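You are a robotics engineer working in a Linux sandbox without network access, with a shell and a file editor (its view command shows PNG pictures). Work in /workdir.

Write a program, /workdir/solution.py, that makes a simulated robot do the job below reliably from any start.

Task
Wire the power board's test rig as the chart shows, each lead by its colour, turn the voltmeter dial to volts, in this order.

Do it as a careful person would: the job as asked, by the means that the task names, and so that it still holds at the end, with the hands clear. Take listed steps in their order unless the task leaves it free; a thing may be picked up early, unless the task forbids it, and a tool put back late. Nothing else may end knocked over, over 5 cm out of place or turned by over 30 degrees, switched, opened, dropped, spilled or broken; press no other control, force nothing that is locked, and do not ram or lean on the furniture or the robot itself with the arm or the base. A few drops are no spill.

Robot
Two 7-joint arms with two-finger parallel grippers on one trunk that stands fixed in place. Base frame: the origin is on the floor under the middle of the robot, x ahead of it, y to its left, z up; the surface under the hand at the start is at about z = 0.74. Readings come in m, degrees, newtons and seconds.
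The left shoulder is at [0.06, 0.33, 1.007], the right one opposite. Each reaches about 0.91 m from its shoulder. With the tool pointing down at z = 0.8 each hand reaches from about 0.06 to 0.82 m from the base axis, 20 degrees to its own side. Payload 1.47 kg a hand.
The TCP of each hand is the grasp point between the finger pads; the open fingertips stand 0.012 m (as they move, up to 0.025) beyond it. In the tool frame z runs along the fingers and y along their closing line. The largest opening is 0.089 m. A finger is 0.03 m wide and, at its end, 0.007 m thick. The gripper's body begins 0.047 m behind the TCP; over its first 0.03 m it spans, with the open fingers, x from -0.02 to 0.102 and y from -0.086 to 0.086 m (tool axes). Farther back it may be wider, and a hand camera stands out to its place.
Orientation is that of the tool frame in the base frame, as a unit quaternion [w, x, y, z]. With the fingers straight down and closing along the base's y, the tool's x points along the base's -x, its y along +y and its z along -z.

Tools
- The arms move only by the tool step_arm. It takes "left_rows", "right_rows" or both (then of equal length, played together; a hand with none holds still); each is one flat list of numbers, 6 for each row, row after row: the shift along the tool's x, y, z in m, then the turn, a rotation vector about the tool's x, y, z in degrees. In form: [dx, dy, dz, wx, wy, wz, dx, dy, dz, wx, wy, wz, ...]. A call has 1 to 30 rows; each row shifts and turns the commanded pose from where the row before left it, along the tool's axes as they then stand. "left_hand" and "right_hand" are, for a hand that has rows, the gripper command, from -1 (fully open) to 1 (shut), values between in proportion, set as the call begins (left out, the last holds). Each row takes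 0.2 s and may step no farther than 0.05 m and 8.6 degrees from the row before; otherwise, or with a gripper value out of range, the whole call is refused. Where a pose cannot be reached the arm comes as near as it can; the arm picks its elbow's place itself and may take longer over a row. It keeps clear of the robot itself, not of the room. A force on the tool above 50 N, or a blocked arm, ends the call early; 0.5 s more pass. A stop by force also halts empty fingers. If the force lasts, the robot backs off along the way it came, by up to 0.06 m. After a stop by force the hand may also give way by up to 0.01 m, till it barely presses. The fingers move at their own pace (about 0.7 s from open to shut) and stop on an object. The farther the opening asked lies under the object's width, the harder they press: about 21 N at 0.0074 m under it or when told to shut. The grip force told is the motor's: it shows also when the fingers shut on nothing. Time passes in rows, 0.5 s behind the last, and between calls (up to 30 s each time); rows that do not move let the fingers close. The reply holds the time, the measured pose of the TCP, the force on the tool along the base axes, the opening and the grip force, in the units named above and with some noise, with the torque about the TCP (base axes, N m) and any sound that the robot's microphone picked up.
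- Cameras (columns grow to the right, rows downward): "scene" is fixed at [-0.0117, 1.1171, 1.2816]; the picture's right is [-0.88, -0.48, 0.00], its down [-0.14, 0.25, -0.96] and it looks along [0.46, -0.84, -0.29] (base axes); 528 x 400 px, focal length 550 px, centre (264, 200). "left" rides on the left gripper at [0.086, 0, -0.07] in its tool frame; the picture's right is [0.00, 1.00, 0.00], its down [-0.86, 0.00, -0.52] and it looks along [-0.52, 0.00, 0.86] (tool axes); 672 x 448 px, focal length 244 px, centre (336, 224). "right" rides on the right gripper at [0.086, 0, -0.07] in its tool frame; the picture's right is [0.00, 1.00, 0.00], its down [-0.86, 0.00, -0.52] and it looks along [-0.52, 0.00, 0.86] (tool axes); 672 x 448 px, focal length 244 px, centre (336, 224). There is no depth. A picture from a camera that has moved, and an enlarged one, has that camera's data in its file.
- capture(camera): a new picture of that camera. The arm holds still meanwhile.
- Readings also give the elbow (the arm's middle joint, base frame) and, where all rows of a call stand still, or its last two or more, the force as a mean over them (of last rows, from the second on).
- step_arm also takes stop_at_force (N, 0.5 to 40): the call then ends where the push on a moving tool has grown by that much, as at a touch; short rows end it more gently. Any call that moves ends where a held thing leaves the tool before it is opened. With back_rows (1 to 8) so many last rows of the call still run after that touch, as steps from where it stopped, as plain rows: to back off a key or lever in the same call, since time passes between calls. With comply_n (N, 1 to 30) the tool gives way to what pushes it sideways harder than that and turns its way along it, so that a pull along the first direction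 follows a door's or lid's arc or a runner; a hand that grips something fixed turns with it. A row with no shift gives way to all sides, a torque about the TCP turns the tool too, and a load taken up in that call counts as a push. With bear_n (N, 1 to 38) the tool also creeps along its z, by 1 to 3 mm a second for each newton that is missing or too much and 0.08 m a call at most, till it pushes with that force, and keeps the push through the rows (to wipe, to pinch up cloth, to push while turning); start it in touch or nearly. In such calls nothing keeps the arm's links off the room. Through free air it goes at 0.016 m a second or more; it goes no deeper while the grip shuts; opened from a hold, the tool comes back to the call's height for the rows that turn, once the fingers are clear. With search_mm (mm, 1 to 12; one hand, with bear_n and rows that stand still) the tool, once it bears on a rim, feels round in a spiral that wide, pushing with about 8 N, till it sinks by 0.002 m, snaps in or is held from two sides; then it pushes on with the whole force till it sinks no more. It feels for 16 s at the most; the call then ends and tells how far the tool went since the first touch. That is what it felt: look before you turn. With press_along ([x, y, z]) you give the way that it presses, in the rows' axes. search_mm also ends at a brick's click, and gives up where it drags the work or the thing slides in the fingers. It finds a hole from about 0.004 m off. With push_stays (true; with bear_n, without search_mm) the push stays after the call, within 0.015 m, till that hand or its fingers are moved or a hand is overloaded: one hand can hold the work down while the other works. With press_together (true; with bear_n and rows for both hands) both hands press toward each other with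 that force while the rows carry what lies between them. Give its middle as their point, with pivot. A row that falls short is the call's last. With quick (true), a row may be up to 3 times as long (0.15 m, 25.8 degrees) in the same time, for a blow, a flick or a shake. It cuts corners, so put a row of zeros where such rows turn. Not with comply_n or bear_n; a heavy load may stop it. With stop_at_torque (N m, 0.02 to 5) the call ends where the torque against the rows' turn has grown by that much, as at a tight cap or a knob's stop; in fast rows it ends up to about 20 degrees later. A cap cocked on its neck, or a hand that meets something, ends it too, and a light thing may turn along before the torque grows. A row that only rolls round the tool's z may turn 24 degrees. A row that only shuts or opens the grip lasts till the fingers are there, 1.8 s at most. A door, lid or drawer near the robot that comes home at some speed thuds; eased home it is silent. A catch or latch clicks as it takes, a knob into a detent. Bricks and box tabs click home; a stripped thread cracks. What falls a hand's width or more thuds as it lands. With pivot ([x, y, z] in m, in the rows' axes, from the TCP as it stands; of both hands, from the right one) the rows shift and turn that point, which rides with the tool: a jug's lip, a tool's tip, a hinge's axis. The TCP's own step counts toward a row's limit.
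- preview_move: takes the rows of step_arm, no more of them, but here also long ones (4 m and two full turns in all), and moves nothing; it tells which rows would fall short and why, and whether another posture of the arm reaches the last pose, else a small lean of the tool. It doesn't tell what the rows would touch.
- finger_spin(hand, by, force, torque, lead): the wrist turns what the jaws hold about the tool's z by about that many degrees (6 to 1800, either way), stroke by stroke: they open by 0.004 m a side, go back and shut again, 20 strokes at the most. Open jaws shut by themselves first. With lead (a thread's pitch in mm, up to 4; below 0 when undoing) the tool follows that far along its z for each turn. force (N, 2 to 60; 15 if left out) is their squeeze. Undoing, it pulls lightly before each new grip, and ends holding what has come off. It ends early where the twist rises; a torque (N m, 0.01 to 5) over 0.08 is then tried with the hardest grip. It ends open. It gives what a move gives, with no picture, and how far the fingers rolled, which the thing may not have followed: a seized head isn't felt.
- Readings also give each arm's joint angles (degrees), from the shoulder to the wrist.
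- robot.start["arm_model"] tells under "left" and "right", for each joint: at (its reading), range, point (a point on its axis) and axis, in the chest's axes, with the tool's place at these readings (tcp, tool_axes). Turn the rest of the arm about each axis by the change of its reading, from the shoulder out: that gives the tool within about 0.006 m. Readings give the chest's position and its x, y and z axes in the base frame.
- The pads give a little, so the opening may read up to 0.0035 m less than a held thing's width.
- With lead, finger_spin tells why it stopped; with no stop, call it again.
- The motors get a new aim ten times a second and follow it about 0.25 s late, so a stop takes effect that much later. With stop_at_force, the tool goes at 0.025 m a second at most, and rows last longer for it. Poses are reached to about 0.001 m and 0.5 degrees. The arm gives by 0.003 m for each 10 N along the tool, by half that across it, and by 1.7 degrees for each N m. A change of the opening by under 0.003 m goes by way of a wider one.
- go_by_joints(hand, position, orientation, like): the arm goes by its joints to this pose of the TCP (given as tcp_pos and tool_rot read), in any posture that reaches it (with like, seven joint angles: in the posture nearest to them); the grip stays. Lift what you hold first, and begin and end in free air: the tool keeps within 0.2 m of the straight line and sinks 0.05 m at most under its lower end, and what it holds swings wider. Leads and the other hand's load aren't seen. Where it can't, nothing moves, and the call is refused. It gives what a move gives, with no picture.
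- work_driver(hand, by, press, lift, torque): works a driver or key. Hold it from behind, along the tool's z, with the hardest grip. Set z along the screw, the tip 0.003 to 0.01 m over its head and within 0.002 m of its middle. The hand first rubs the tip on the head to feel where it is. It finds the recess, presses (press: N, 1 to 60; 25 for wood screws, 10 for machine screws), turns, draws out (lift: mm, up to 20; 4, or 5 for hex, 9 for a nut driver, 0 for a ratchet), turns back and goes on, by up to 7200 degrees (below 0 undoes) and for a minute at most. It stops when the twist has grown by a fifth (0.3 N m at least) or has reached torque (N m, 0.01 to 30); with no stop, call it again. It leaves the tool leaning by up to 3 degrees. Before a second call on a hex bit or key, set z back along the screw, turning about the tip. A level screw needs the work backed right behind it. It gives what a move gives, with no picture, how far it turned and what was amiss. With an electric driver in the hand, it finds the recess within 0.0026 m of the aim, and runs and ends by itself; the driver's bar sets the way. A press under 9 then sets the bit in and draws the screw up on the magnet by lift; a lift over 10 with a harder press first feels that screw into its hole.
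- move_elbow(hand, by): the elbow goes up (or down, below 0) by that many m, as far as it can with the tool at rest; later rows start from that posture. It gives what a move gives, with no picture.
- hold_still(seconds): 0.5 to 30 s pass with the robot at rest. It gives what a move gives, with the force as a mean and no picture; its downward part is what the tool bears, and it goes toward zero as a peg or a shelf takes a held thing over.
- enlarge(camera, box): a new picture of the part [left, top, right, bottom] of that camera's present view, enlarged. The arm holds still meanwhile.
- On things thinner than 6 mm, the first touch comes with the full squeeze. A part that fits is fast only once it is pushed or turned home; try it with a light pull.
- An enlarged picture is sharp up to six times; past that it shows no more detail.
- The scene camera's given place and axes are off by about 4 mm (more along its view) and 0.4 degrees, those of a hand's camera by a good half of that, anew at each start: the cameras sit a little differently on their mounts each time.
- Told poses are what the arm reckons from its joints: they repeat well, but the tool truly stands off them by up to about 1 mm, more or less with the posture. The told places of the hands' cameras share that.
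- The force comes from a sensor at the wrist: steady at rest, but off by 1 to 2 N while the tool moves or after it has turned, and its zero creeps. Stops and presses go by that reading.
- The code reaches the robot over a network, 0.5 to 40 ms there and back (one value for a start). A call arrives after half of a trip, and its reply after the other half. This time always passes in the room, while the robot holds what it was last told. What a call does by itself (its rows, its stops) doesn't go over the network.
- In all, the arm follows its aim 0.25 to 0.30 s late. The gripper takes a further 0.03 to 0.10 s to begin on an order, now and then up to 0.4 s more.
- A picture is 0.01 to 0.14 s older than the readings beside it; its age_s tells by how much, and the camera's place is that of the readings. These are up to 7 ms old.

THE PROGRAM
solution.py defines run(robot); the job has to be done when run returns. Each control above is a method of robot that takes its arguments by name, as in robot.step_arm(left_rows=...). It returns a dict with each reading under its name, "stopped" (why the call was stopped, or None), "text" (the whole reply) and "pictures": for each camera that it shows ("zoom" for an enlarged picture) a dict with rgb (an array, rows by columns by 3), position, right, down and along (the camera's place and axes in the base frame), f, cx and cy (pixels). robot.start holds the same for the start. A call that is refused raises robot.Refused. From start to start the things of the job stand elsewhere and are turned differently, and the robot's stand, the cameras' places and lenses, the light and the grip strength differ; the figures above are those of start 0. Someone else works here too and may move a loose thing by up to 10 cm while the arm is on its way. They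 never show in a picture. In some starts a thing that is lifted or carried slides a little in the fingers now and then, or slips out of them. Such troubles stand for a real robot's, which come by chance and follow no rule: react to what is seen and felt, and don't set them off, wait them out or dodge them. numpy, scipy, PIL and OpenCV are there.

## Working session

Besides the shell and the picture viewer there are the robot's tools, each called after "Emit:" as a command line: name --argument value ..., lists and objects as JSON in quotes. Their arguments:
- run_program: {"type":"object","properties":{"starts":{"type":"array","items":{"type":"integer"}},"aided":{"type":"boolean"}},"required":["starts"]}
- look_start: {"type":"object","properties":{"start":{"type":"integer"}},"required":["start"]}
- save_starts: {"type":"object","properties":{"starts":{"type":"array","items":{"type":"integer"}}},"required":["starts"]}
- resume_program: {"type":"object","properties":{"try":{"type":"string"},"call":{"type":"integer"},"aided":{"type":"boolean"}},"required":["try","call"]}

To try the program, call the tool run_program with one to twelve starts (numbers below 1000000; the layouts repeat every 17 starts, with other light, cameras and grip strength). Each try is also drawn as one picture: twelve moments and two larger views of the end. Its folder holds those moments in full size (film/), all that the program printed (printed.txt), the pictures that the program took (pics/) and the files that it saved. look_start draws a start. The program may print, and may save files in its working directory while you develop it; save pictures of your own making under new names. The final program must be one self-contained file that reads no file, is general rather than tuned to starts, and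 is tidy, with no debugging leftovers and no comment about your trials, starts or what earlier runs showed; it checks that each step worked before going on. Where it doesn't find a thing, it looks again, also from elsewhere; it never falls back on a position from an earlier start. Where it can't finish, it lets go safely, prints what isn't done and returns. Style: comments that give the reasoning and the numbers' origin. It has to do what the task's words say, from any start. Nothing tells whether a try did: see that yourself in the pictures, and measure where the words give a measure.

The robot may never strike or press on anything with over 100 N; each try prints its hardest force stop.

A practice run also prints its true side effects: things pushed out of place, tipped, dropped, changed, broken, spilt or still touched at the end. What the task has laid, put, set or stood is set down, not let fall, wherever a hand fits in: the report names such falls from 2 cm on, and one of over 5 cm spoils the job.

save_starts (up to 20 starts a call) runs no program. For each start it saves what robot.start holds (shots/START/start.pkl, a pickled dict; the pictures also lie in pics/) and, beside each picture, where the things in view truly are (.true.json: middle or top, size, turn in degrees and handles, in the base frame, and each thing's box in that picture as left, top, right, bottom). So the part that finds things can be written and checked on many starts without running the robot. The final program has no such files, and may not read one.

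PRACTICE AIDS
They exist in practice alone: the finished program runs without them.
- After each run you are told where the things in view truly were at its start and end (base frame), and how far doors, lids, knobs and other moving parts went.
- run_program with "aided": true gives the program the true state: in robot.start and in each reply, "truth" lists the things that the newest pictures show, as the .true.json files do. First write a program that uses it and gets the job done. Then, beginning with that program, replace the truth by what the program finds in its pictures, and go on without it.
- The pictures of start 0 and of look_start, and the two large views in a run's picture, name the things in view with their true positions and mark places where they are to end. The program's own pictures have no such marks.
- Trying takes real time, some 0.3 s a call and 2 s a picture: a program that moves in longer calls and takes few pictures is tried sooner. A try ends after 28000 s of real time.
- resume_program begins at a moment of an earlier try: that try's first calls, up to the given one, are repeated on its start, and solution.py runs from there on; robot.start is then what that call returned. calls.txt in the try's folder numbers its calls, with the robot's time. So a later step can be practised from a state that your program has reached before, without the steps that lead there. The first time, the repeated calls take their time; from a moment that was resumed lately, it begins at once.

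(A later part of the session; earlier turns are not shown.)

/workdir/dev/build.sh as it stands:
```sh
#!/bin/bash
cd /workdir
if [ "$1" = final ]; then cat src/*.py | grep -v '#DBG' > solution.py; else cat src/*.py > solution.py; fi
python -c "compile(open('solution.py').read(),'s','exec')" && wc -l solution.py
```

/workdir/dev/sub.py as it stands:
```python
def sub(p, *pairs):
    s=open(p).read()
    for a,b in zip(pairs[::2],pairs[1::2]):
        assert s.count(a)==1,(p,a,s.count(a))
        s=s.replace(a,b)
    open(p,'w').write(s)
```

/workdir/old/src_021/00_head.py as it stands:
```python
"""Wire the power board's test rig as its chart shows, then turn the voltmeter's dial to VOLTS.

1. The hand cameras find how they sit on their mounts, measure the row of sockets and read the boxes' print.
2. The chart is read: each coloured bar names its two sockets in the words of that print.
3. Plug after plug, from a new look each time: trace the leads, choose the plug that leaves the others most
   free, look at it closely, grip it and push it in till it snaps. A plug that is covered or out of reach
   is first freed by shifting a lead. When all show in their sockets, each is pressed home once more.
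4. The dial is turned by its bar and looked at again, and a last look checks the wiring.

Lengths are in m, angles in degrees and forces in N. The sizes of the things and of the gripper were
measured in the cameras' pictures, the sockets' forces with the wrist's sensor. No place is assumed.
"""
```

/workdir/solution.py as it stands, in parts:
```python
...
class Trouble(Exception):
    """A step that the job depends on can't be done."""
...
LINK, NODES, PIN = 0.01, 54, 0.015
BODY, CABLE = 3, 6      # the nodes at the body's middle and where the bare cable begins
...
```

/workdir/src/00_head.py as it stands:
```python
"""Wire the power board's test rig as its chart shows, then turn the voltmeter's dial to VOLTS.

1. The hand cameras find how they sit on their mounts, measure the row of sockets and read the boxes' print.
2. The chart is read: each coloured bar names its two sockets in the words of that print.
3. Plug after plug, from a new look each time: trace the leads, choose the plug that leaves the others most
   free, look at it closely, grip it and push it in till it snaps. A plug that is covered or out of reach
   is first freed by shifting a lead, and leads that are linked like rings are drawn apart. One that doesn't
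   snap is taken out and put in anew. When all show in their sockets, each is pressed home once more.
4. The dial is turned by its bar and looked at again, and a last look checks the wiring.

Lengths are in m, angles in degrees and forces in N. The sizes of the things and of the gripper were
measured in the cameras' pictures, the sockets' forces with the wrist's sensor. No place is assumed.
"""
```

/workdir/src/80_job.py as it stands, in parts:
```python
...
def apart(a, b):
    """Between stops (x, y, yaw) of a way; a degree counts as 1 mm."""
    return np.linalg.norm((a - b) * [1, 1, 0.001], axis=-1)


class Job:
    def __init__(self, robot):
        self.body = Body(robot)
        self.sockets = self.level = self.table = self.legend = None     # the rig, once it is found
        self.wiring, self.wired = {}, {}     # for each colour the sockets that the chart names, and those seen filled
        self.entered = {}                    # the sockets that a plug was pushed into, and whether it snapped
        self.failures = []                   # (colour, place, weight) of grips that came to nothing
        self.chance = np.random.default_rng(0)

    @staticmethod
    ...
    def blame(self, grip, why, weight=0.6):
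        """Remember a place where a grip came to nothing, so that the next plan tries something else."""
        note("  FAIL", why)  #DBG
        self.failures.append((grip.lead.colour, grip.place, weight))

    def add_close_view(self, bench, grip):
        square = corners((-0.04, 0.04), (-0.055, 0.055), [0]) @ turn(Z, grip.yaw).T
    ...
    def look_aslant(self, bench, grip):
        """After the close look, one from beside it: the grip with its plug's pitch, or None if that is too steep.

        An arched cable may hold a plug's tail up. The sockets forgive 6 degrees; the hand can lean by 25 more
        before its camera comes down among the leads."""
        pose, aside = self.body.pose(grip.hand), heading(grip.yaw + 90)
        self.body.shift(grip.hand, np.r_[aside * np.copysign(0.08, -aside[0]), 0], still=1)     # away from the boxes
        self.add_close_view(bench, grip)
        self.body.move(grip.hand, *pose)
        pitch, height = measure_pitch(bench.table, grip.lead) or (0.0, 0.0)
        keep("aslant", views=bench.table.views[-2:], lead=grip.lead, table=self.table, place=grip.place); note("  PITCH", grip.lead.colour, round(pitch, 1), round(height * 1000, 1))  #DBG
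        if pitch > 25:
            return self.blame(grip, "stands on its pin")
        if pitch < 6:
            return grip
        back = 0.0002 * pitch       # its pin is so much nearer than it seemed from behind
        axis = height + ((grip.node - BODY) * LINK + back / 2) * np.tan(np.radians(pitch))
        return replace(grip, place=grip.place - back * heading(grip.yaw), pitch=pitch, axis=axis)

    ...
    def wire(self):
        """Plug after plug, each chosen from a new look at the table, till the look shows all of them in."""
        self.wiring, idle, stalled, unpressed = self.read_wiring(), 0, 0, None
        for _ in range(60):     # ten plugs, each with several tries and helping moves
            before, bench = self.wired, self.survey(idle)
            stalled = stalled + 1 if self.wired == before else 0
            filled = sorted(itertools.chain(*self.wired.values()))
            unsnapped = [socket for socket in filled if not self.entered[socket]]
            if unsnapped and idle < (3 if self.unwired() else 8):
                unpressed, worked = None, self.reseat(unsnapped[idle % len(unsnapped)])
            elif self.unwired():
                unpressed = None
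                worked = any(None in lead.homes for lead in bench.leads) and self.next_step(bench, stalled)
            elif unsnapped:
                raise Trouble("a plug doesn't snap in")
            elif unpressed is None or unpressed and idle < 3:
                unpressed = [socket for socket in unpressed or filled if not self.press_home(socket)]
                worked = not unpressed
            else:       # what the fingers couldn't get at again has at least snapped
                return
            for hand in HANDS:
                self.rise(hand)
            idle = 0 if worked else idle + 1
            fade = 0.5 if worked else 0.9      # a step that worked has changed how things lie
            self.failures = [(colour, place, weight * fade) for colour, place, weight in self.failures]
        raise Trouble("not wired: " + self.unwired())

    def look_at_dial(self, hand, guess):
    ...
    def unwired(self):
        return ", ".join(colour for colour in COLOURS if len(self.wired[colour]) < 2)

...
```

```bash
cd /workdir && export OMP_NUM_THREADS=1 && cp -r src old/src_031 && python - <<'E'
exec(open('dev/sub.py').read())
sub('src/80_job.py',
'''        back = 0.0002 * pitch       # its pin is so much nearer than it seemed from behind
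        axis = height + ((grip.node - BODY) * LINK + back / 2) * np.tan(np.radians(pitch))
''',
'''        back, slope = 0.0002 * pitch, np.tan(np.radians(pitch))     # its pin is nearer than it seemed from behind
        height = max(height, 0.006 + 0.015 * slope)     # the body's front is no lower than the table, shadow or not
        axis = height + ((grip.node - BODY) * LINK + back / 2) * slope
''')
sub('src/00_head.py',
'''3. Plug after plug, from a new look each time: trace the leads, choose the plug that leaves the others most
   free, look at it closely, grip it and push it in till it snaps. A plug that is covered or out of reach
   is first freed by shifting a lead, and leads that are linked like rings are drawn apart. One that doesn't
   snap is taken out and put in anew. When all show in their sockets, each is pressed home once more.
''',
'''3. Plug after plug, from a new look each time: trace the leads, choose the plug that leaves the others most
   free, look at it closely from above and aslant, grip it and push it in till it snaps. A plug that is
   covered or out of reach is first freed by shifting a lead, and leads that are linked like rings are drawn
   apart. A plug that doesn't snap is taken out and put in anew. When all show in their sockets, each is
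   pressed home once more.
''')
E
sh dev/build.sh final; grep -n "note(\|keep(\|trace(\|pickle\|open(\|DBG\|truth\|foreseen" solution.py; awk 'length>120{print FILENAME": "FNR}' solution.py; grep -n -i "#.*\(trial\|starts\b\|earlier\|showed\|layout\|\bruns\b\)" solution.py; python -m pyflakes solution.py 2>&1 | head; grep -n "print(" solution.py
```

```text
1852 solution.py
814:    """The chance that a margin, known to about this spread, is in truth used up."""
1660:            del self.entered[socket]    # what showed there lies on the table
python3.13: No module named pyflakes
1850:            print(f"Not done: {', '.join(name for name, _ in steps[number:])} ({trouble}).")
1852:    print("All five leads are wired as the chart shows, and the dial is at VOLTS.")
```

```bash
cd /workdir && cat src/60_plan.py | grep -v '#DBG'
```

```text
# ---------------------------------------------------------------- what to do next
# Risks and costs are weighed against one more move of a hand, which counts 1.

CARRY_LIFT, SHIFT_LIFT = 0.047, 0.022    # over the hanging cables; over a lying plug
SNUG = 0.017                             # the least opening that goes down round a plug
SAFE = 0.5                               # a grip of less risk is likelier to work than not


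def cost_of(option):
    return option[0]


@dataclass
class Step:
    """Wiring one plug, which takes its lead from one state to another."""
    start: int
    end: int
    lead: Lead       # turned so that this plug comes first
    socket: int
    track: np.ndarray


class Bench:
    """The leads as last seen, and what the hands can do with them."""

    def __init__(self, table, leads, sockets, wiring, shoulders, failures):
        self.table, self.leads, self.sockets, self.wiring = table, leads, sockets, wiring
        self.shoulders, self.failures = shoulders, failures

    def leeway(self, hand, place, yaw, lean):
        """The margin (m; a degree counts 2 mm) to the end of the arm's reach and of its wrist's turn.

        From the arm's own bearing the last joint turns the hand 3 to 353 degrees outward; the elbow adds 25."""
        to = place - self.shoulders[hand]
        wrist = np.linalg.norm(to - 0.28 * np.sin(np.radians(lean)) * heading(yaw), axis=-1)
        outward = SIDE[hand] * (yaw - yaw_of(to))
        return np.min([REACH - wrist, wrist - 0.17, 0.002 * (outward + 25), 0.002 * (378 - outward)], 0)

    def arms_for(self, *sockets):
        """The (hand, laps of its wrist) that reach any of these sockets; failing that, the nearest."""
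        places = self.sockets[list(sockets), :2] - [0.02, 0]
        margins = {(hand, laps): self.leeway(hand, places, wound(hand, 0.0, laps), LEAN).max()
                   for hand in HANDS for laps in (0, 1)}
        return [arm for arm, margin in margins.items() if margin >= min(0.0, max(margins.values()))]

    def loose_ends(self, lead):
        """The lead turned so that each loose plug comes first, with the sockets that it may go to."""
        return [(turned, [socket for socket in self.wiring[lead.colour] if socket not in lead.homes])
                for turned in (lead, lead.flipped()) if turned.homes[0] is None]

    def others(self, lead):
        return [each for each in self.leads if each.colour != lead.colour]

    def blamed(self, lead, places):
        """How much has lately come to nothing with this lead at these places."""
        return sum(weight * (np.linalg.norm(places - where, axis=-1) < 0.02)
                   for colour, where, weight in self.failures if colour == lead.colour)

    def span(self, *leads):
        """From the middle of one lead's two sockets to that of another's."""
        return np.ptp([self.sockets[list(self.wiring[lead.colour]), 1].mean() for lead in leads])

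    def hook_cost(self, lead, over):
        """A lead that runs under another and is carried back over it hooks it and drags it along.

        That costs little while both have slack, and the farther apart their sockets are, the less they have."""
        return 0.1 + 5 * self.span(lead, over) ** 2

    def holders(self, lead):
        """The leads, further wired than this one, that are linked with it like rings and would leave it too short.

        Two linked cables of 0.42 m span 0.31 m, once their bends are taken off."""
        return [each for each in self.others(lead) if each.homes.count(None) < lead.homes.count(None)
                and self.span(lead, each) > 0.31 and len(lead.under(each)) and len(each.under(lead))]

    def beside(self, lead, node):
        """All that fingers at this node have to miss. A trace that has run twice along one cable is no second one."""
        own, far = outline(lead), np.abs(FINE - node) > 6
        far &= ~meets(own[:, :2], resampled(own[~far], 100), 0.0025) | (own[:, 2] > 0.003)
        return np.vstack([own[far]] + [outline(each) for each in self.others(lead)])

    def grips(self, lead, nodes, arms, lean):
        """The best grip at each of these nodes for each arm, best first. With a lean it faces the pin."""
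        grips = []
        for node in nodes:
            things, (place, along) = self.beside(lead, node), facing_at(lead.chain, node)
            pinned = meets(lead.chain[:2], things, 0.013).any()
            skews = np.tile([0, -10, 10] if lean else [0, -10, 10, -20, 20], 1 if lean else 2)
            yaws = along + skews + 180 * (np.arange(len(skews)) >= 5)
            own = outline(lead)[np.abs(FINE - node) <= 1.5]
            openings = 2 * (np.abs((own[:, :2] - place) @ heading(yaws + 90).T) + own[:, 2:]).max(0) + 0.005
            room = gaps(place, yaws, openings[:, None], things).min(1)
            risks = doubt(room, 0.002) + doubt(farthest(yaws, lean) - place[0], 0.002) + 0.006 * np.abs(skews)
            hidden = lead.shows[round(node)] < 0.55
            risks += self.blamed(lead, place) + hidden + (not self.table.inside(place, 0.005))
            for hand, laps in arms:
                wrists = wound(hand, yaws, laps)
                total = risks + doubt(self.leeway(hand, place, wrists, lean) + 0.004, 0.002)
                # A grip for shifting is best where the wrist can still turn both ways.
                total += 0.0003 * np.abs(SIDE[hand] * wrists - (0 if lean else 70))
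                total += 0.05 * np.linalg.norm(place - self.shoulders[hand])
                best = total.argmin()
                grips.append(Grip(lead, node, hand, laps, place, wrists[best], lean,
                                  openings[best] + np.clip(room[best], 0, 0.007), total[best], pinned))
        return sorted(grips, key=lambda grip: grip.risk)

    def out_of_reach(self, chains, sockets, spread):
        """For the first plug of these chains: the chance that no hand can take it to a socket, and by how much."""
        place, yaw = facing_at(chains, PLUG_NODES[0])
        margin = np.max([np.minimum(self.leeway(hand, place, wound(hand, yaw + skew, laps), LEAN),
                                    farthest(yaw + skew, LEAN) - place[..., 0] + 0.005)
                         for hand, laps in self.arms_for(*sockets) for skew in (-10, 0, 10)], 0)
        return doubt(margin, spread), np.maximum(-margin, 0)

    @staticmethod
    def covered(chains, things, spread):
        """For the first plug of these chains: the chance that these things are in the fingers' way."""
        return doubt(gaps(*facing_at(chains, PLUG_NODES[0]), SNUG, things).min(-1), spread)

    def futures(self, lead):
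        """All that may become of a lead as it is wired, and the steps between these states."""
        states, steps = [lead], []
        for number, state in enumerate(states):
            for turned, sockets in self.loose_ends(state):
                place, yaw = facing_at(turned.chain, PLUG_NODES[0])
                grip = Grip(turned, PLUG_NODES[0], HANDS[0], 0, place, yaw, LEAN, SNUG)
                ways = np.array([[*grip.way_to_socket(socket), [*grip.before(socket, -PIN), 0.0]]
                                 for socket in self.sockets[sockets]])
                for socket, way, chain in zip(sockets, ways, drag(grip, ways, CARRY_LIFT, False)):
                    track = resampled(np.vstack([place, way[:, :2]]), 70)
                    steps.append(Step(number, len(states), turned, socket, track))
                    states.append(replace(turned, chain=chain, homes=(socket, turned.homes[1])))
        return states, steps

    def step_costs(self, mine, step, outlines, axes):
        """The chance that a step finds its plug hindered, and its effort, for all states of the other leads.

        For each lead, outlines holds its states' shapes, and axes their numbers along an axis of its own."""
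        lead = step.lead
        moved = np.linalg.norm(self.leads[mine].chain[[BODY, -1 - BODY]] - lead.chain[BODY], axis=1).min()
        spread = 0.002 + min(0.02, 0.3 * moved) + 0.004 * (step.start > 0)     # what is dragged is less sure
        free = 1 - self.covered(lead.chain, outline(lead)[FINE > 10], spread)
        free *= 1 - 0.6 * self.out_of_reach(lead.chain, [step.socket], spread)[0]
        effort = 0.4 * np.linalg.norm(lead.chain[0] - self.sockets[step.socket, :2])
        for number, (theirs, shapes, state) in enumerate(zip(self.leads, outlines, axes)):
            if number != mine:
                free = free * (1 - self.covered(lead.chain, shapes, spread + 0.015 * (state.ravel() > 0)))[state]
                hooks = np.array([meets(step.track, each).any() and meets(lead.chain, each).any() for each in shapes])
                # What moves later lies on top; if both have moved by then, either may.
                on_top = np.where(state > 0, 0.5 if step.start else 1, len(lead.under(theirs)) > 0)
                effort = effort + hooks[state] * on_top * self.hook_cost(lead, theirs)
        return 1 - free, effort

    def next_plugs(self):
        """Each (grip, socket) to go on with, best first; a grip may be too risky to use as things lie.

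        A wired cable covers plugs that are still loose, so the order matters. Dynamic programming
        over the states of all leads finds the order with the fewest plugs to be freed first."""
        states, steps = zip(*map(self.futures, self.leads))
        axes = np.ix_(*(range(len(own)) for own in states))
        outlines = [np.array([outline(state) for state in own]) for own in states]
        loose = sum(np.array([None in state.homes for state in own])[axis] for own, axis in zip(states, axes))
        steps = [(mine, step, *self.step_costs(mine, step, outlines, axes))
                 for mine, own in enumerate(steps) for step in own]
        to_go, later = np.where(loose > 0, np.inf, 0.0), 0.97      # a later trouble may yet not come
        for _ in range(2 * len(self.leads)):
            for mine, step, hindered, effort in steps:
                here, there = ((slice(None),) * mine + (slice(n, n + 1),) for n in (step.start, step.end))
                to_go[here] = np.minimum(to_go[here], hindered + effort + later * to_go[there])
        choices = []
        for mine, step, hindered, effort in steps:
            if step.start == 0:
                grip = self.grips(step.lead, PLUG_NODES, self.arms_for(step.socket), LEAN)[0]
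                grip.risk += not step.lead.found[0]
                now = np.ravel(effort)[0] + (grip.risk if grip.risk < SAFE else max(np.ravel(hindered)[0], 0.7))
                after = tuple(step.end * (np.arange(len(axes)) == mine))
                choices.append((now + later * to_go[after], grip, step.socket))
        return [choice[1:] for choice in sorted(choices, key=cost_of)]

    def hindrance(self, mover, chains, wanted, socket):
        """How much the wanted plug is hindered, and how much all other loose ones, if mover lies as these chains."""
        costs = np.zeros((2, len(chains)))
        for lead in [mover] + self.others(mover):
            for turned, sockets in self.loose_ends(lead):
                chief = lead.colour == wanted.colour and np.allclose(turned.chain[0], wanted.chain[0])
                trouble = min(self.blamed(lead, at_nodes(turned.chain, PLUG_NODES[0])), 0.6)
                if lead is mover:
                    own = chains if turned is lead else chains[:, ::-1]
                    things = [outline(turned, own)[:, FINE > 10]] + [outline(each) for each in self.others(mover)]
                    chance, short = self.out_of_reach(own, [socket] if chief else sockets, 0.015)
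                    cost = 0.7 * chance + 3 * short + sum(self.covered(own, each, 0.012) for each in things)
                    cost += 1.5 * ~self.table.inside(own[:, BODY], 0.03)
                    cost += 6 * np.maximum(self.table.beyond_edges(own[:, BODY]).max(-1), 0)
                    # A plug that failed where it lies, or isn't made out there, has to get away.
                    stays = doubt(np.linalg.norm(own[:, BODY] - turned.chain[BODY], axis=1) - 0.03, 0.01)
                    cost += (trouble + (not turned.found[0])) * stays
                    cost += sum(self.hook_cost(lead, each) * (0.3 + 4 * trouble) * meets(own, outline(each)).any(1)
                                for each in self.others(lead) if len(lead.under(each)))
                else:
                    cost = self.covered(turned.chain, outline(mover, chains), 0.012)
                    cost += self.hook_cost(lead, mover) * (0.3 + 4 * trouble) * meets(chains, outline(lead)).any(1)
                costs[int(not chief)] += cost
        return costs

    def shift_grips(self, mover, middle, count):
        """So many safe grips along a lead, as near to this node as may be."""
        first, last = 0 if mover.found[0] else 10, NODES - (0 if mover.found[1] else 10)     # the rest is a guess
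        nodes = [n for n in (PLUG_NODES[0], *CABLE_NODES, NODES - 1 - PLUG_NODES[0])
                 if first <= n < last and mover.heights()[int(n)] < 0.007]
        grips, chosen = self.grips(mover, nodes, [(hand, 0) for hand in HANDS], 0.0), []
        for grip in sorted(grips, key=lambda each: each.risk + 0.015 * abs(each.node - middle)):
            if grip.risk < SAFE and all(abs(grip.node - each.node) > 3 for each in chosen):
                chosen.append(grip)
        return chosen[:count]

    def shift_ways(self, grip, chance):
        """Random ways for this grip that the hand can go, and the wired end of its lead allows."""
        places = grip.place + heading(chance.uniform(0, 360, 600)) * 0.03 * 14 ** chance.uniform(size=(600, 1))
        yaws = grip.yaw + chance.normal(0, 35, 600)
        if grip.node < 12 and grip.lead.homes[0] is None:      # half of them turn its plug toward the sockets
            yaws[::2] -= wrap(facing_at(grip.lead.chain, BODY)[1])
        fit = (self.leeway(grip.hand, places, yaws, 0.0) > 0.005) & self.table.inside(places, 0.04)
        fit &= places[:, 0] < np.minimum(farthest(yaws, 0.0), -0.06)
        for home, links in zip(grip.lead.homes, (grip.node, NODES - 1 - grip.node)):
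            if home is not None:
                fit &= np.linalg.norm(places - self.sockets[home, :2] + [0.06, 0], axis=1) < 0.85 * (links - 7) * LINK
        return np.array([grip.way_to(place, yaw, 5) for place, yaw in zip(places[fit], yaws[fit])]).reshape(-1, 5, 3)

    def side_effects(self, grip, ways, chains):
        """The cost of each way for its length, for cable left over the edge and for what it does to other leads."""
        ends = ways[:, -1]
        track, swept = np.linspace(grip.place, ends[:, :2], 40), np.linspace(grip.lead.chain, chains, 16)[3:]
        cost = 0.5 * np.linalg.norm(ends[:, :2] - grip.place, axis=1) + 0.0005 * np.abs(ends[:, 2] - grip.yaw)
        cost += 0.02 * ((~self.table.inside(chains, 0.0)).sum(1) - (~self.table.inside(grip.lead.chain, 0.0)).sum())
        for each in self.others(grip.lead):
            cost += 0.15 * doubt(gaps(ends[:, :2], ends[:, 2], grip.opening, outline(each)).min(1), 0.004)
            if len(grip.lead.under(each)):      # carried over it, it hooks it
                cost += (0.4 + self.hook_cost(grip.lead, each)) * meets(track, outline(each), 0.01).any(0)
            if any(home is not None for home in each.homes):      # it slips under where the other hangs
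                cost += 0.3 * meets(swept, each.chain[each.heights() > 0.012], 0.012).any((0, 2))
        return cost

    def shifts(self, wanted, socket, chance):
        """(cost, grip, way) of moves that help this plug to its socket: of its lead, or of one that is in its way."""
        options = []
        for mover in [wanted] + self.others(wanted):
            room = gaps(*facing_at(wanted.chain, PLUG_NODES[0]), SNUG, outline(mover))
            if mover is wanted:
                middle = 0
            elif room.min() < 0.004:
                middle = FINE[room.argmin()]
            elif len(wanted.under(mover)):
                middle = np.linalg.norm(mover.chain - wanted.chain[wanted.under(mover)[0]], axis=1).argmin()
            else:
                continue
            now = self.hindrance(mover, mover.chain[None], wanted, socket)
            for grip in self.shift_grips(mover, middle, 6 if mover is wanted else 3):
                ways = self.shift_ways(grip, chance)[:70]
                if not len(ways):
                    continue
                chains = drag(grip, ways, SHIFT_LIFT, True)
                chief, rest = self.hindrance(mover, chains, wanted, socket) - now
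                costs = chief + 0.3 * rest + self.side_effects(grip, ways, chains) + grip.risk
                costs += 0.004 * abs(grip.node - middle)     # the farther the grip, the less sure the forecast
                helps = chief < -0.25
                if helps.any():
                    best = np.where(helps, costs, np.inf).argmin()
                    options.append((costs[best], grip, ways[best]))
        return options

    def draws(self, grip, knot, chance):
        """(cost, grip, way) of moves that draw a lead's first plug toward the node where it is caught, and past it."""
        lead, ways = grip.lead, self.shift_ways(grip, chance)
        # How much is yet to come through afterwards; what holds the lead gives by some 0.1 m first.
        left = grip.node * LINK + 0.1 - np.linalg.norm(ways[:, -1, :2] - lead.chain[knot], axis=1)
        best = np.argsort(np.abs(left))[:50]
        if not len(best):
            return []
        ways, chains = ways[best], drag(grip, ways[best], SHIFT_LIFT, True)
        costs = 5 * np.maximum(left[best], 0) + self.side_effects(grip, ways, chains) + grip.risk
        costs += 0.3 * self.hindrance(lead, chains, lead, self.wiring[lead.colour][0])[1]
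        return [(cost, grip, way) for cost, way in zip(costs, ways)]

    def unlinkings(self, chance):
        """The moves that draw a loose end through its link with a lead that is wired at both ends."""
        options = []
        for lead in self.leads:
            for holder, (turned, _) in itertools.product(self.holders(lead), self.loose_ends(lead)):
                knot = np.flatnonzero(meets(turned.chain, holder.chain, 0.013))[-1]
                if None not in holder.homes:
                    for grip in [each for each in self.shift_grips(turned, knot + 6, 12) if each.node > knot][:3]:
                        options += self.draws(grip, knot, chance)
        return options

    def unpluggings(self, lead, chance):
        """The moves that take a lead's wired plug, which comes last, and draw the whole lead out by it."""
        if lead.homes[1] is None:
            return []
        loose, place = replace(lead, homes=(None, None)), self.sockets[lead.homes[1], :2] - [0.06, 0]
        grips = [Grip(loose, NODES - 1 - PLUG_NODES[0], hand, laps, place, 0.0, LEAN, SNUG)
                 for hand, laps in self.arms_for(lead.homes[1]) if laps == 0]
        return [option for grip in grips for option in self.draws(grip, NODES // 2, chance)]
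```

```bash
cd /workdir && export OMP_NUM_THREADS=1 && python - <<'E'
exec(open('dev/sub.py').read())
sub('src/80_job.py','# what showed there lies on the table','# it is empty: that plug lies on the table before it')
E
sh dev/build.sh final; python - <<'E'
import ast,re,collections
s=open('/workdir/solution.py').read(); t=ast.parse(s)
names=collections.Counter(re.findall(r'[A-Za-z_]\w*',s))
for n in ast.walk(t):
    if isinstance(n,(ast.FunctionDef,ast.ClassDef)) and names[n.name]<2: print('unused def',n.name)
    if isinstance(n,ast.Name) and isinstance(n.ctx,ast.Store) and names[n.id]<2: print('unused name',n.id,n.lineno)
    if isinstance(n,ast.alias) and names[n.asname or n.name]<2: print('unused import',n.name)
for f in ast.walk(t):
    if isinstance(f,ast.FunctionDef):
        st={n.id for n in ast.walk(f) if isinstance(n,ast.Name) and isinstance(n.ctx,ast.Store)}; ld={n.id for n in ast.walk(f) if isinstance(n,ast.Name) and isinstance(n.ctx,ast.Load)}
        for u in st-ld-{'_'}: print('unused local',f.name,u)
        for a in f.args.args:
            if a.arg not in ld and a.arg not in('self','cls'): print('unused arg',f.name,a.arg)
E
awk 'length>120{print FILENAME": "FNR}' solution.py; cp solution.py old/final_032.py; md5sum solution.py
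```

```text
1852 solution.py
unused arg blame why
936b7b34766ab22d97ef14515b817c74  solution.py
```

```bash
cd /workdir && cat src/10_geometry.py src/20_calibrate.py src/30_rig.py src/40_read.py src/45_dial.py | grep -v '#DBG' | sed -n 30,440p
```

```text
def heading(yaw):
    return np.stack([np.cos(np.radians(yaw)), np.sin(np.radians(yaw))], -1)


def yaw_of(vector):
    return np.degrees(np.arctan2(vector[..., 1], vector[..., 0]))


def wrap(degrees):
    return (degrees + 180.0) % 360.0 - 180.0


def unit(vector):
    return vector / (np.linalg.norm(vector, axis=-1, keepdims=True) + 1e-12)


def local(points, origin, yaw):
    """Table points as (along, across) of a line through origin."""
    c, s = heading(yaw)
    return (points - origin) @ np.array([[c, -s], [s, c]])


def corners(xs, ys, zs):
    return np.array(list(itertools.product(xs, ys, zs)))


@dataclass
class View:
    """A picture with its pinhole camera; the rows of axes are its right, down and along."""
    rgb: np.ndarray
    position: np.ndarray
    axes: np.ndarray
    lens: np.ndarray

    @classmethod
    def of(cls, picture):
        # The told centre counts from the picture's corner, array indices from a pixel's middle.
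        f, cx, cy = picture["f"], picture["cx"] - 0.5, picture["cy"] - 0.5
        axes = Rotation.from_matrix([picture[k] for k in ("right", "down", "along")]).as_matrix()
        return cls(np.asarray(picture["rgb"]), np.array(picture["position"], float), axes,
                   np.array([[f, 0, cx], [0, f, cy], [0, 0, 1.0]]))

    def remounted(self, error):
        """With the mount's error put right: a shift (m) and a turn (rad) in the camera's axes."""
        axes = Rotation.from_rotvec(error[3:]).as_matrix().T @ self.axes
        return View(self.rgb, self.position + error[:3] @ self.axes, axes, self.lens)

    def within(self, origin, axes):
        """The same view in a frame that has this origin and these axes (as columns)."""
        return View(self.rgb, (self.position - origin) @ axes, self.axes @ axes, self.lens)

    def project(self, points):
        seen = (np.asarray(points) - self.position) @ (self.lens @ self.axes).T
        return seen[..., :2] / seen[..., 2:]

    def onto_level(self, points, z):
        """Where the lines of sight through these points meet the height z."""
        rays = points - self.position
        return self.position + rays * ((z - self.position[2]) / rays[..., 2])[..., None]

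    def flatten(self, origin, across, down, size):
        """The picture laid on a plane, with a mask of what it covers.

        origin is the first pixel's place, across and down are one pixel's steps."""
        warp = self.lens @ self.axes @ np.column_stack([across, down, origin - self.position])
        flat = cv2.warpPerspective(self.rgb.astype(np.float32), warp, size, borderMode=cv2.BORDER_REPLICATE,
                                   flags=cv2.INTER_CUBIC | cv2.WARP_INVERSE_MAP)
        seen = cv2.warpPerspective(np.ones(self.rgb.shape[:2], np.uint8), warp, size,
                                   flags=cv2.INTER_NEAREST | cv2.WARP_INVERSE_MAP)
        columns, rows = np.arange(size[0]), np.arange(size[1])[:, None]
        ahead = warp[2, 0] * columns + warp[2, 1] * rows + warp[2, 2] > 0
        return np.maximum(flat, 0.0), (seen > 0) & ahead


def peaks(score, least, apart):
    """Local maxima as (column, row, score), refined by a parabola to a part of a pixel."""
    top = (score == cv2.dilate(score, np.ones((apart, apart), np.uint8))) & (score > least)
    found = []
    for row, column in np.argwhere(top[1:-1, 1:-1]) + 1:
        lines = score[row, column - 1:column + 2], score[row - 1:row + 2, column]
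        du, dv = ((a - c) / (2 * (a - 2 * b + c) - 1e-9) for a, b, c in lines)
        found.append((column + du, row + dv, score[row, column]))
    return found


# ---------------------------------------------------------------- camera mounts

# Straight edges of the wide open +y finger that the hand's camera sees against the background, in
# the tool frame, as measured on the gripper: its end, the pad's end, the pad's far side, its back.
FINGER_EDGES = np.array([
    [[0.01387, 0.05190, 0.01174], [0.01387, 0.04790, 0.01174]],
    [[0.00900, 0.04458, 0.01042], [-0.01100, 0.04458, 0.01042]],
    [[-0.01404, 0.04442, 0.00600], [-0.01404, 0.04442, -0.02200]],
    [[0.01387, 0.05305, -0.00400], [0.01387, 0.05305, 0.00900]]])
MOUNT_SPREAD = np.array([0.004] * 3 + [np.radians(0.2)] * 3)    # how far a camera may sit off


class Mount:
    """How a hand's camera sits off its told place, from views of its own fingers (tool frame).

    The fingers are black, so the brightest of several pictures shows them on a clean ground."""

    def __init__(self, views):
        grey = np.max([v.rgb.max(2) for v in views], 0).astype(float)
        self.told = View(grey, np.mean([v.position for v in views], 0), views[0].axes, views[0].lens)
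        edges = np.concatenate([FINGER_EDGES, FINGER_EDGES[:, ::-1] * [1, -1, 1]])
        self.points = np.linspace(edges[:, 0], edges[:, 1], 10, axis=1).reshape(-1, 3)
        along = unit(self.told.project(edges[:, 1]) - self.told.project(edges[:, 0]))
        self.outward = out = np.repeat(along[:, ::-1] * [-1, 1], 10, axis=0)

        def brightness(pixels):
            return ndimage.map_coordinates(grey, [pixels[..., 1], pixels[..., 0]], order=1, mode="nearest")

        # A first shift: the one that puts dark inside the outline and bright outside it.
        shifts = np.array(list(itertools.product(np.arange(-0.014, 0.0141, 0.001), repeat=3)))
        pixels = self.told.project(self.points - (shifts @ self.told.axes)[:, None])
        contrast = np.log((brightness(pixels + 2 * out) + 20) / (brightness(pixels - 2 * out) + 20))
        self.error = np.r_[shifts[contrast.mean(1).argmax()], 0, 0, 0]
        for reach in (4.0, 2.5):
            pixels, steps = self.camera().project(self.points), np.linspace(-reach, reach, 33)
            rise = np.diff(brightness(pixels[:, None] + steps[:, None] * out[:, None]), axis=1)
            rise = np.maximum(rise, 0) ** 3 + 1e-9
            self.found = pixels + out * (rise @ (steps[1:] + steps[:-1]) / 2 / rise.sum(1))[:, None]
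            fit = optimize.least_squares(self.misfit, self.error, x_scale=MOUNT_SPREAD, loss="soft_l1")
            self.error = fit.x
        self.sure = np.median(np.abs(fit.fun)) < 0.6

    def camera(self):
        return self.told.remounted(self.error)

    def misfit(self, error):
        off = ((self.told.remounted(error).project(self.points) - self.found) * self.outward).sum(1)
        # Blur and gamma move all edges outward alike, and the ten points of an edge share its error.
        return np.r_[(off - np.median(off)) / 0.7, error / MOUNT_SPREAD]


# ---------------------------------------------------------------- the rig
# The rig frame has the row of sockets along its y, centred, and x = 0 in their faces; z is the base's.

SOCKET_RADIUS = 0.009   # the black disc round each hole
SOCKET_HEIGHT = 0.042   # of the holes over the table, as the boxes are built


def discs_on_plane(view, x, y_range, z_range, pixel):
    """Black discs of a socket's size on an upright plane, as rows of (x, y, z, score)."""
    origin = np.array([x, y_range[1], z_range[1]])
    size = int((y_range[1] - y_range[0]) / pixel), int((z_range[1] - z_range[0]) / pixel)
    flat, seen = view.flatten(origin, -Y * pixel, -Z * pixel, size)
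    half = int(0.012 / pixel)
    radius = np.hypot(*np.mgrid[-half:half + 1, -half:half + 1])
    disc = np.clip(radius - SOCKET_RADIUS / pixel + 0.5, 0, 1).astype(np.float32)
    grey = flat.max(2)
    score = cv2.matchTemplate(grey, disc, cv2.TM_CCOEFF_NORMED)
    inside, outside = (cv2.matchTemplate(grey, k / k.sum(), cv2.TM_CCORR) for k in (1 - disc, disc))
    whole = cv2.erode(seen.astype(np.uint8), np.ones(disc.shape, np.uint8))[half:-half, half:-half] > 0
    score[~whole | (inside > 0.75 * outside)] = 0
    return np.array([[x, origin[1] - (u + half) * pixel, origin[2] - (v + half) * pixel, s]
                     for u, v, s in peaks(score, 0.6, 2 * half + 1)]).reshape(-1, 4)


def find_socket_row(views):
    """Rough places of the sockets from two views, by trying planes over the arms' whole reach."""
    matches = []
    for x in np.arange(0.40, 0.90, 0.005):
        a, b = (discs_on_plane(v, x, (-0.7, 0.7), (0.68, 0.92), 0.0015) for v in views)
        gap = np.abs(a[:, None] - b[None, :])
        matches += [(a[i] + b[j]) / 2 for i, j in np.argwhere((gap[..., 1] < 0.004) & (gap[..., 2] < 0.008))]
    matches, best = np.array(matches).reshape(-1, 4), np.zeros((0, 4))
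    for yaw, anchor in itertools.product(sorted(range(-20, 21), key=abs), matches):
        in_row = matches[(np.abs((matches - anchor)[:, :2] @ heading(yaw)) < 0.006)
                         & (np.abs(matches[:, 2] - anchor[2]) < 0.005)]
        in_row = in_row[np.argsort(in_row[:, 1])]
        in_row = in_row[np.r_[True, np.diff(in_row[:, 1]) > 0.02]]
        if len(in_row) > len(best):
            best = in_row
    return best[:, :3]


def row_frame(sockets):
    """Origin and axes of the frame that a row of sockets spans."""
    slope, x = np.polyfit(sockets[:, 1], sockets[:, 0], 1)
    y = (sockets[:, 1].min() + sockets[:, 1].max()) / 2
    return np.array([x + slope * y, y, 0.0]), turn(Z, -np.degrees(np.arctan(slope)))


def measure_sockets(shots, mounts, height):
    """The sockets from left to right, adjusted together with both mounts to all (hand, told view)."""
    sightings = []
    for number, (hand, told) in enumerate(shots):
        view = told.remounted(mounts[hand].error)
        sightings += [[number, *view.project(disc[:3]), *disc[:3]]
                      for disc in discs_on_plane(view, 0.0, (-0.6, 0.6), (height - 0.02, height + 0.02), 0.0005)
                      if disc[3] > 0.75 and unit(disc[:3] - view.position)[0] > 0.5]
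    sightings = np.array(sorted(sightings, key=lambda s: -s[4])).reshape(-1, 6)
    groups = np.split(sightings, np.nonzero(np.diff(sightings[:, 4]) < -0.015)[0] + 1)
    groups = [g for g in groups if len(g) >= 3]
    if len(groups) < 4:
        return np.zeros((0, 3))
    sightings = np.vstack(groups)
    which = np.repeat(np.arange(len(groups)), [len(g) for g in groups])

    def misfit(p):
        errors, sockets = dict(zip(HANDS, p[:12].reshape(2, 6))), p[12:].reshape(-1, 3)
        parts = [mounts[hand].misfit(errors[hand]) for hand in HANDS]
        for number, (hand, told) in enumerate(shots):
            mine = sightings[:, 0] == number
            points = sockets[which[mine]]
            metres = np.linalg.norm(points - told.position, axis=1)[:, None] / told.lens[0, 0]
            off = told.remounted(errors[hand]).project(points) - sightings[mine, 1:3]
            parts.append((off * metres / 0.001).ravel())     # the arm's own 1 mm is the noise here
        return np.concatenate(parts)

    start = np.r_[mounts["left"].error, mounts["right"].error, np.ravel([g[:, 3:].mean(0) for g in groups])]
    fit = optimize.least_squares(misfit, start, x_scale=0.001, loss="soft_l1", max_nfev=15).x
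    mounts["left"].error, mounts["right"].error = fit[:6], fit[6:12]
    return fit[12:].reshape(-1, 3)


# ---------------------------------------------------------------- colours and print

COLOURS = ("red", "yellow", "green", "blue", "black")
HUES = (0.0, 49.0, 135.0, 220.0)     # of the first four, in degrees


def colour_of(ratio, dark=0.48):
    """Index in COLOURS, or -1, for pixels given as their ratio to a grey or white ground."""
    hue, saturation, value = np.moveaxis(cv2.cvtColor(ratio.astype(np.float32), cv2.COLOR_RGB2HSV), -1, 0)
    off = np.abs(wrap(hue[..., None] - HUES))
    index = off.argmin(-1)
    # Yellow has to be stronger than the others, since the table's stains are a pale brown.
    coloured = (off.min(-1) < 30) & (saturation > np.array([0.35, 0.42, 0.3, 0.33])[index]) & (value > 0.25)
    return np.where(coloured, index, np.where((value < dark) & (saturation < 0.45), 4, -1))


def ink_of(flat, stroke):
    """How much darker than its surroundings each pixel is, from 0 to 1, for strokes up to that wide."""
    grey = flat.max(2)
    return 1 - (grey + 1) / (cv2.morphologyEx(grey, cv2.MORPH_CLOSE, np.ones((stroke, stroke), np.uint8)) + 1)


@dataclass
class Word:
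    box: np.ndarray      # left, top, right, bottom
    ink: np.ndarray

    @property
    def middle(self):
        return (self.box[:2] + self.box[2:] - 1) / 2

    def likeness(self, other):
        """Correlation of two words brought to one size, less their difference in shape."""
        a, b = (cv2.GaussianBlur(cv2.resize(w.ink, (96, 24), interpolation=cv2.INTER_AREA), (0, 0), 1.5)
                for w in (self, other))
        shape = self.ink.shape[0] * other.ink.shape[1] / (self.ink.shape[1] * other.ink.shape[0])
        return np.corrcoef(a.ravel(), b.ravel())[0, 1] - abs(np.log(shape))

    @classmethod
    def typeset(cls, text):
        sheet = np.zeros((80, 60 * len(text)), np.uint8)
        cv2.putText(sheet, text, (10, 60), cv2.FONT_HERSHEY_SIMPLEX, 2.0, 255, 7, cv2.LINE_AA)
        left, top, width, height = cv2.boundingRect(sheet)
        return cls(np.array([0, 0, width, height]), sheet[top:top + height, left:left + width] / np.float32(255))


def words_in(ink, lowest, highest):
    """Words from left to right: capitals of a height in this range, side by side on one line."""
    stats = cv2.connectedComponentsWithStats((ink > 0.33).astype(np.uint8))[2][1:]
    boxes = []
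    for left, top, width, height, area in stats[np.argsort(stats[:, 0])]:
        if not lowest <= height <= highest or area < 0.2 * width * height:
            continue
        for box in boxes:
            # Letters stand up to 0.2 of their height apart, words 0.38 or more.
            if abs(top - box[1]) < 0.3 * height and left - box[2] < 0.29 * height:
                box[1:] = min(box[1], top), max(box[2], left + width), max(box[3], top + height)
                break
        else:
            boxes.append([left, top, left + width, top + height])
    return [Word(np.array(b), ink[b[1]:b[3], b[0]:b[2]].astype(np.float32))
            for b in boxes if b[2] - b[0] > 0.5 * (b[3] - b[1])]     # a lone upright stroke is part of a frame


class Legend:
    """The words printed on the boxes: each socket's own label, and the title of its box."""

    def __init__(self, views, sockets):
        gaps = -np.diff(sockets[:, 1])
        self.box = np.r_[0, np.cumsum(gaps > 1.4 * np.median(gaps))]     # a wide gap begins the next box
        self.labels, self.titles = [[] for _ in sockets], [[] for _ in range(self.box[-1] + 1)]
        pixel, level = 0.0004, sockets[:, 2].mean()
        self.level = level
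        origin = np.array([0.0, sockets[0, 1] + 0.04, level + 0.07])
        size = int((origin[1] - sockets[-1, 1] + 0.04) / pixel), int(0.06 / pixel)    # ends over the discs
        for view in views:
            flat, seen = view.flatten(origin, -Y * pixel, -Z * pixel, size)
            for word in words_in(ink_of(flat, 15) * seen, 0.009 / pixel, 0.0155 / pixel):
                y, z = origin[1:] - word.middle * pixel
                nearest = np.abs(sockets[:, 1] - y).argmin()
                if z - level > 0.026:
                    self.titles[self.box[nearest]].append(word)
                elif abs(sockets[nearest, 1] - y) < 0.003:     # a label cut by the picture's edge is off centre
                    self.labels[nearest].append(word)

    def title_likeness(self, word):
        return np.array([max(map(word.likeness, words), default=-1) for words in self.titles])

    def socket_named(self, title, label):
        """The socket that two words of the chart name, or None unless it fits well and best by far."""
        fits = np.array([self.title_likeness(title)[self.box],
                         [max(map(label.likeness, words), default=-1) for words in self.labels]])
        second, best = np.argsort(fits.sum(0))[-2:]
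        return best if fits[:, best].min() > 0.55 and (fits[:, best] - fits[:, second]).sum() > 0.15 else None


CHART_X = 0.19      # the chart stands behind the boxes; its distance only sets the scale of the print


def read_chart(view, legend):
    """The rows of the chart as {(colour, 0 or 1 for the bar's end): socket}."""
    level = legend.level
    flat, seen = view.flatten(np.array([CHART_X, 0.45, level + 0.55]), -Y * 0.001, -Z * 0.001, (900, 550))
    paper = cv2.morphologyEx(flat, cv2.MORPH_CLOSE, np.ones((31, 1), np.uint8))
    ratio = (flat + 1) / (paper + 1)
    # No letter or frame holds a solid bar of 60 x 4 mm.
    bars = cv2.morphologyEx(((ratio.min(2) < 0.55) & seen).astype(np.uint8), cv2.MORPH_OPEN, np.ones((5, 61), np.uint8))
    ink, ends = ink_of(flat, 11) * seen, {}
    for left, top, width, height, _ in cv2.connectedComponentsWithStats(bars)[2][1:]:
        row = top + height // 2
        colour = colour_of(np.median(ratio[row, left:left + width], 0)[None, None])[0, 0]
        words = words_in(ink[max(row - 15, 0):row + 16], 11, 27)
        before = [w for w in words if left - 200 < w.box[0] and w.box[2] < left - 3]
        after = [w for w in words if left + width + 3 < w.box[0] and w.box[2] < left + width + 200]
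        for end, pair in enumerate((before[-2:], after[:2])):
            whole = len(pair) == 2 and seen[row, max(pair[0].box[0] - 10, 0):pair[1].box[2] + 10].all()
            socket = legend.socket_named(*pair) if whole and colour >= 0 else None
            if socket is not None:
                ends[COLOURS[colour], end] = int(socket)
    return ends


# ---------------------------------------------------------------- the dial

DIAL_RADIUS = 0.018
DIAL_HEIGHT = 0.018      # of the grip bar's top over the meter's
POINTER_OFFSET = 0.0095  # from the dial's axis to the middle of the white stripe on the bar


def from_above(view, middle, half, pixel):
    """A level square of the view with the rig's x upward, and the function that gives a pixel's place."""
    origin, size = middle + [half, half, 0], int(2 * half / pixel)
    flat, seen = view.flatten(origin, -Y * pixel, -X * pixel, (size, size))
    return flat, seen, lambda pixels: origin - pixel * np.asarray(pixels) @ np.array([Y, X])


def find_pointer(view, middle):
    """Middle and yaw of the white stripe on a black knob, as seen on the level of middle; or None."""
    pixel = 0.0004
    flat, seen, place = from_above(view, middle, 0.09, pixel)
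    half = int(1.3 * DIAL_RADIUS / pixel)
    disc = (np.hypot(*np.mgrid[-half:half + 1, -half:half + 1]) > 0.92 * DIAL_RADIUS / pixel).astype(np.float32)
    plain = cv2.morphologyEx(flat.max(2), cv2.MORPH_OPEN, np.ones((15, 15), np.uint8))    # takes the stripe off
    _, score, _, (left, top) = cv2.minMaxLoc(cv2.matchTemplate(plain, disc, cv2.TM_CCOEFF_NORMED))
    white = (flat.min(2) * seen)[top:top + 2 * half + 1, left:left + 2 * half + 1]
    white = cv2.morphologyEx(white, cv2.MORPH_TOPHAT, np.ones((15, 15), np.uint8))
    _, labels = cv2.connectedComponents((white > 0.55 * white.max()).astype(np.uint8))
    if score < 0.6 or labels.max() == 0:
        return None
    stripe = place(np.argwhere(labels == np.bincount(labels.ravel())[1:].argmax() + 1)[:, ::-1] + [left, top])
    spreads, directions = np.linalg.eigh(np.cov(stripe[:, :2].T))
    axis = view.onto_level(place([left + half, top + half]), middle[2] - 0.7 * DIAL_HEIGHT)    # at the knob's skirt
    outward = (stripe.mean(0) - axis)[:2] @ directions[:, 1]
    if not 0.012 < np.sqrt(12 * spreads[1]) < 0.020:     # the stripe is 16 mm long
        return None
    return stripe.mean(0), yaw_of(directions[:, 1] * np.sign(outward))


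def measure_dial(views, guess):
    """The top of the dial's axis, the pointer's yaw and that of the VOLTS mark; or None."""
    pointers = [find_pointer(view, guess) for view in views]
    if None in pointers or abs(wrap(pointers[0][1] - pointers[1][1])) > 5:
        return None
    levels = guess[2] + np.arange(-0.03, 0.03, 0.0002)
    a, b = (view.onto_level(point[None], levels) for view, (point, _) in zip(views, pointers))
    meet = np.linalg.norm(a - b, axis=1).argmin()
    pointer = yaw_of(sum(heading(yaw) for _, yaw in pointers))
    centre = (a[meet] + b[meet]) / 2 - POINTER_OFFSET * np.r_[heading(pointer), 0]
    for view in views if np.linalg.norm(a[meet] - b[meet]) < 0.003 else ():
        flat, seen, place = from_above(view, centre - DIAL_HEIGHT * Z, 0.09, 0.0004)
        ink, volts = ink_of(flat, 11) * seen, Word.typeset("VOLTS")
        word = max(words_in(ink, 0.008 / 0.0004, 0.013 / 0.0004), key=volts.likeness, default=None)
        if word is None or volts.likeness(word) < 0.35:
            continue
        # The word's own tick lies 0.022 to 0.028 m from the axis, beside the word's nearer end.
        ends = (place([[word.box[0], word.middle[1]], [word.box[2], word.middle[1]]]) - centre)[:, :2]
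        yaws = yaw_of(min(ends, key=np.linalg.norm)) + np.arange(-15, 15.1, 0.5)
        ticks = (0.09 - np.linspace(0.024, 0.028, 9)[:, None, None] * heading(yaws)) / 0.0004
        dark = ndimage.map_coordinates(ink, np.moveaxis(ticks, -1, 0), order=1).min(0)
        if dark.max() > 0.3:
            return centre, pointer, np.average(yaws, weights=dark ** 4)
    return None
```

```bash
cd /workdir && export OMP_NUM_THREADS=1 && python - <<'E'
exec(open('dev/sub.py').read())
sub('src/80_job.py',
'''        self.failures = []                   # (colour, place, weight) of grips that came to nothing
''',
'''        self.failures = []                   # (colour, place, weight) of grips that came to nothing
        self.setback = "none"                # the last of them in words, to be told if the job stays undone
''',
'''        self.failures.append((grip.lead.colour, grip.place, weight))
''',
'''        self.failures.append((grip.lead.colour, grip.place, weight))
        self.setback = f"{grip.lead.colour}, {why}"
''',
'''        raise Trouble("not wired: " + self.unwired())
''',
'''        raise Trouble(f"not wired: {self.unwired()}; last setback: {self.setback}")
''')
E
sh dev/build.sh final; grep -n "setback" solution.py; grep -c "DBG" solution.py; awk 'length>120{print FILENAME": "FNR}' solution.py; cp solution.py old/final_032.py; md5sum solution.py
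```

```text
1854 solution.py
1380:        self.setback = "none"                # the last of them in words, to be told if the job stays undone
1470:        self.setback = f"{grip.lead.colour}, {why}"
1780:        raise Trouble(f"not wired: {self.unwired()}; last setback: {self.setback}")
0
4e6af55a5ecdff4283a45cfae754a40b  solution.py
```

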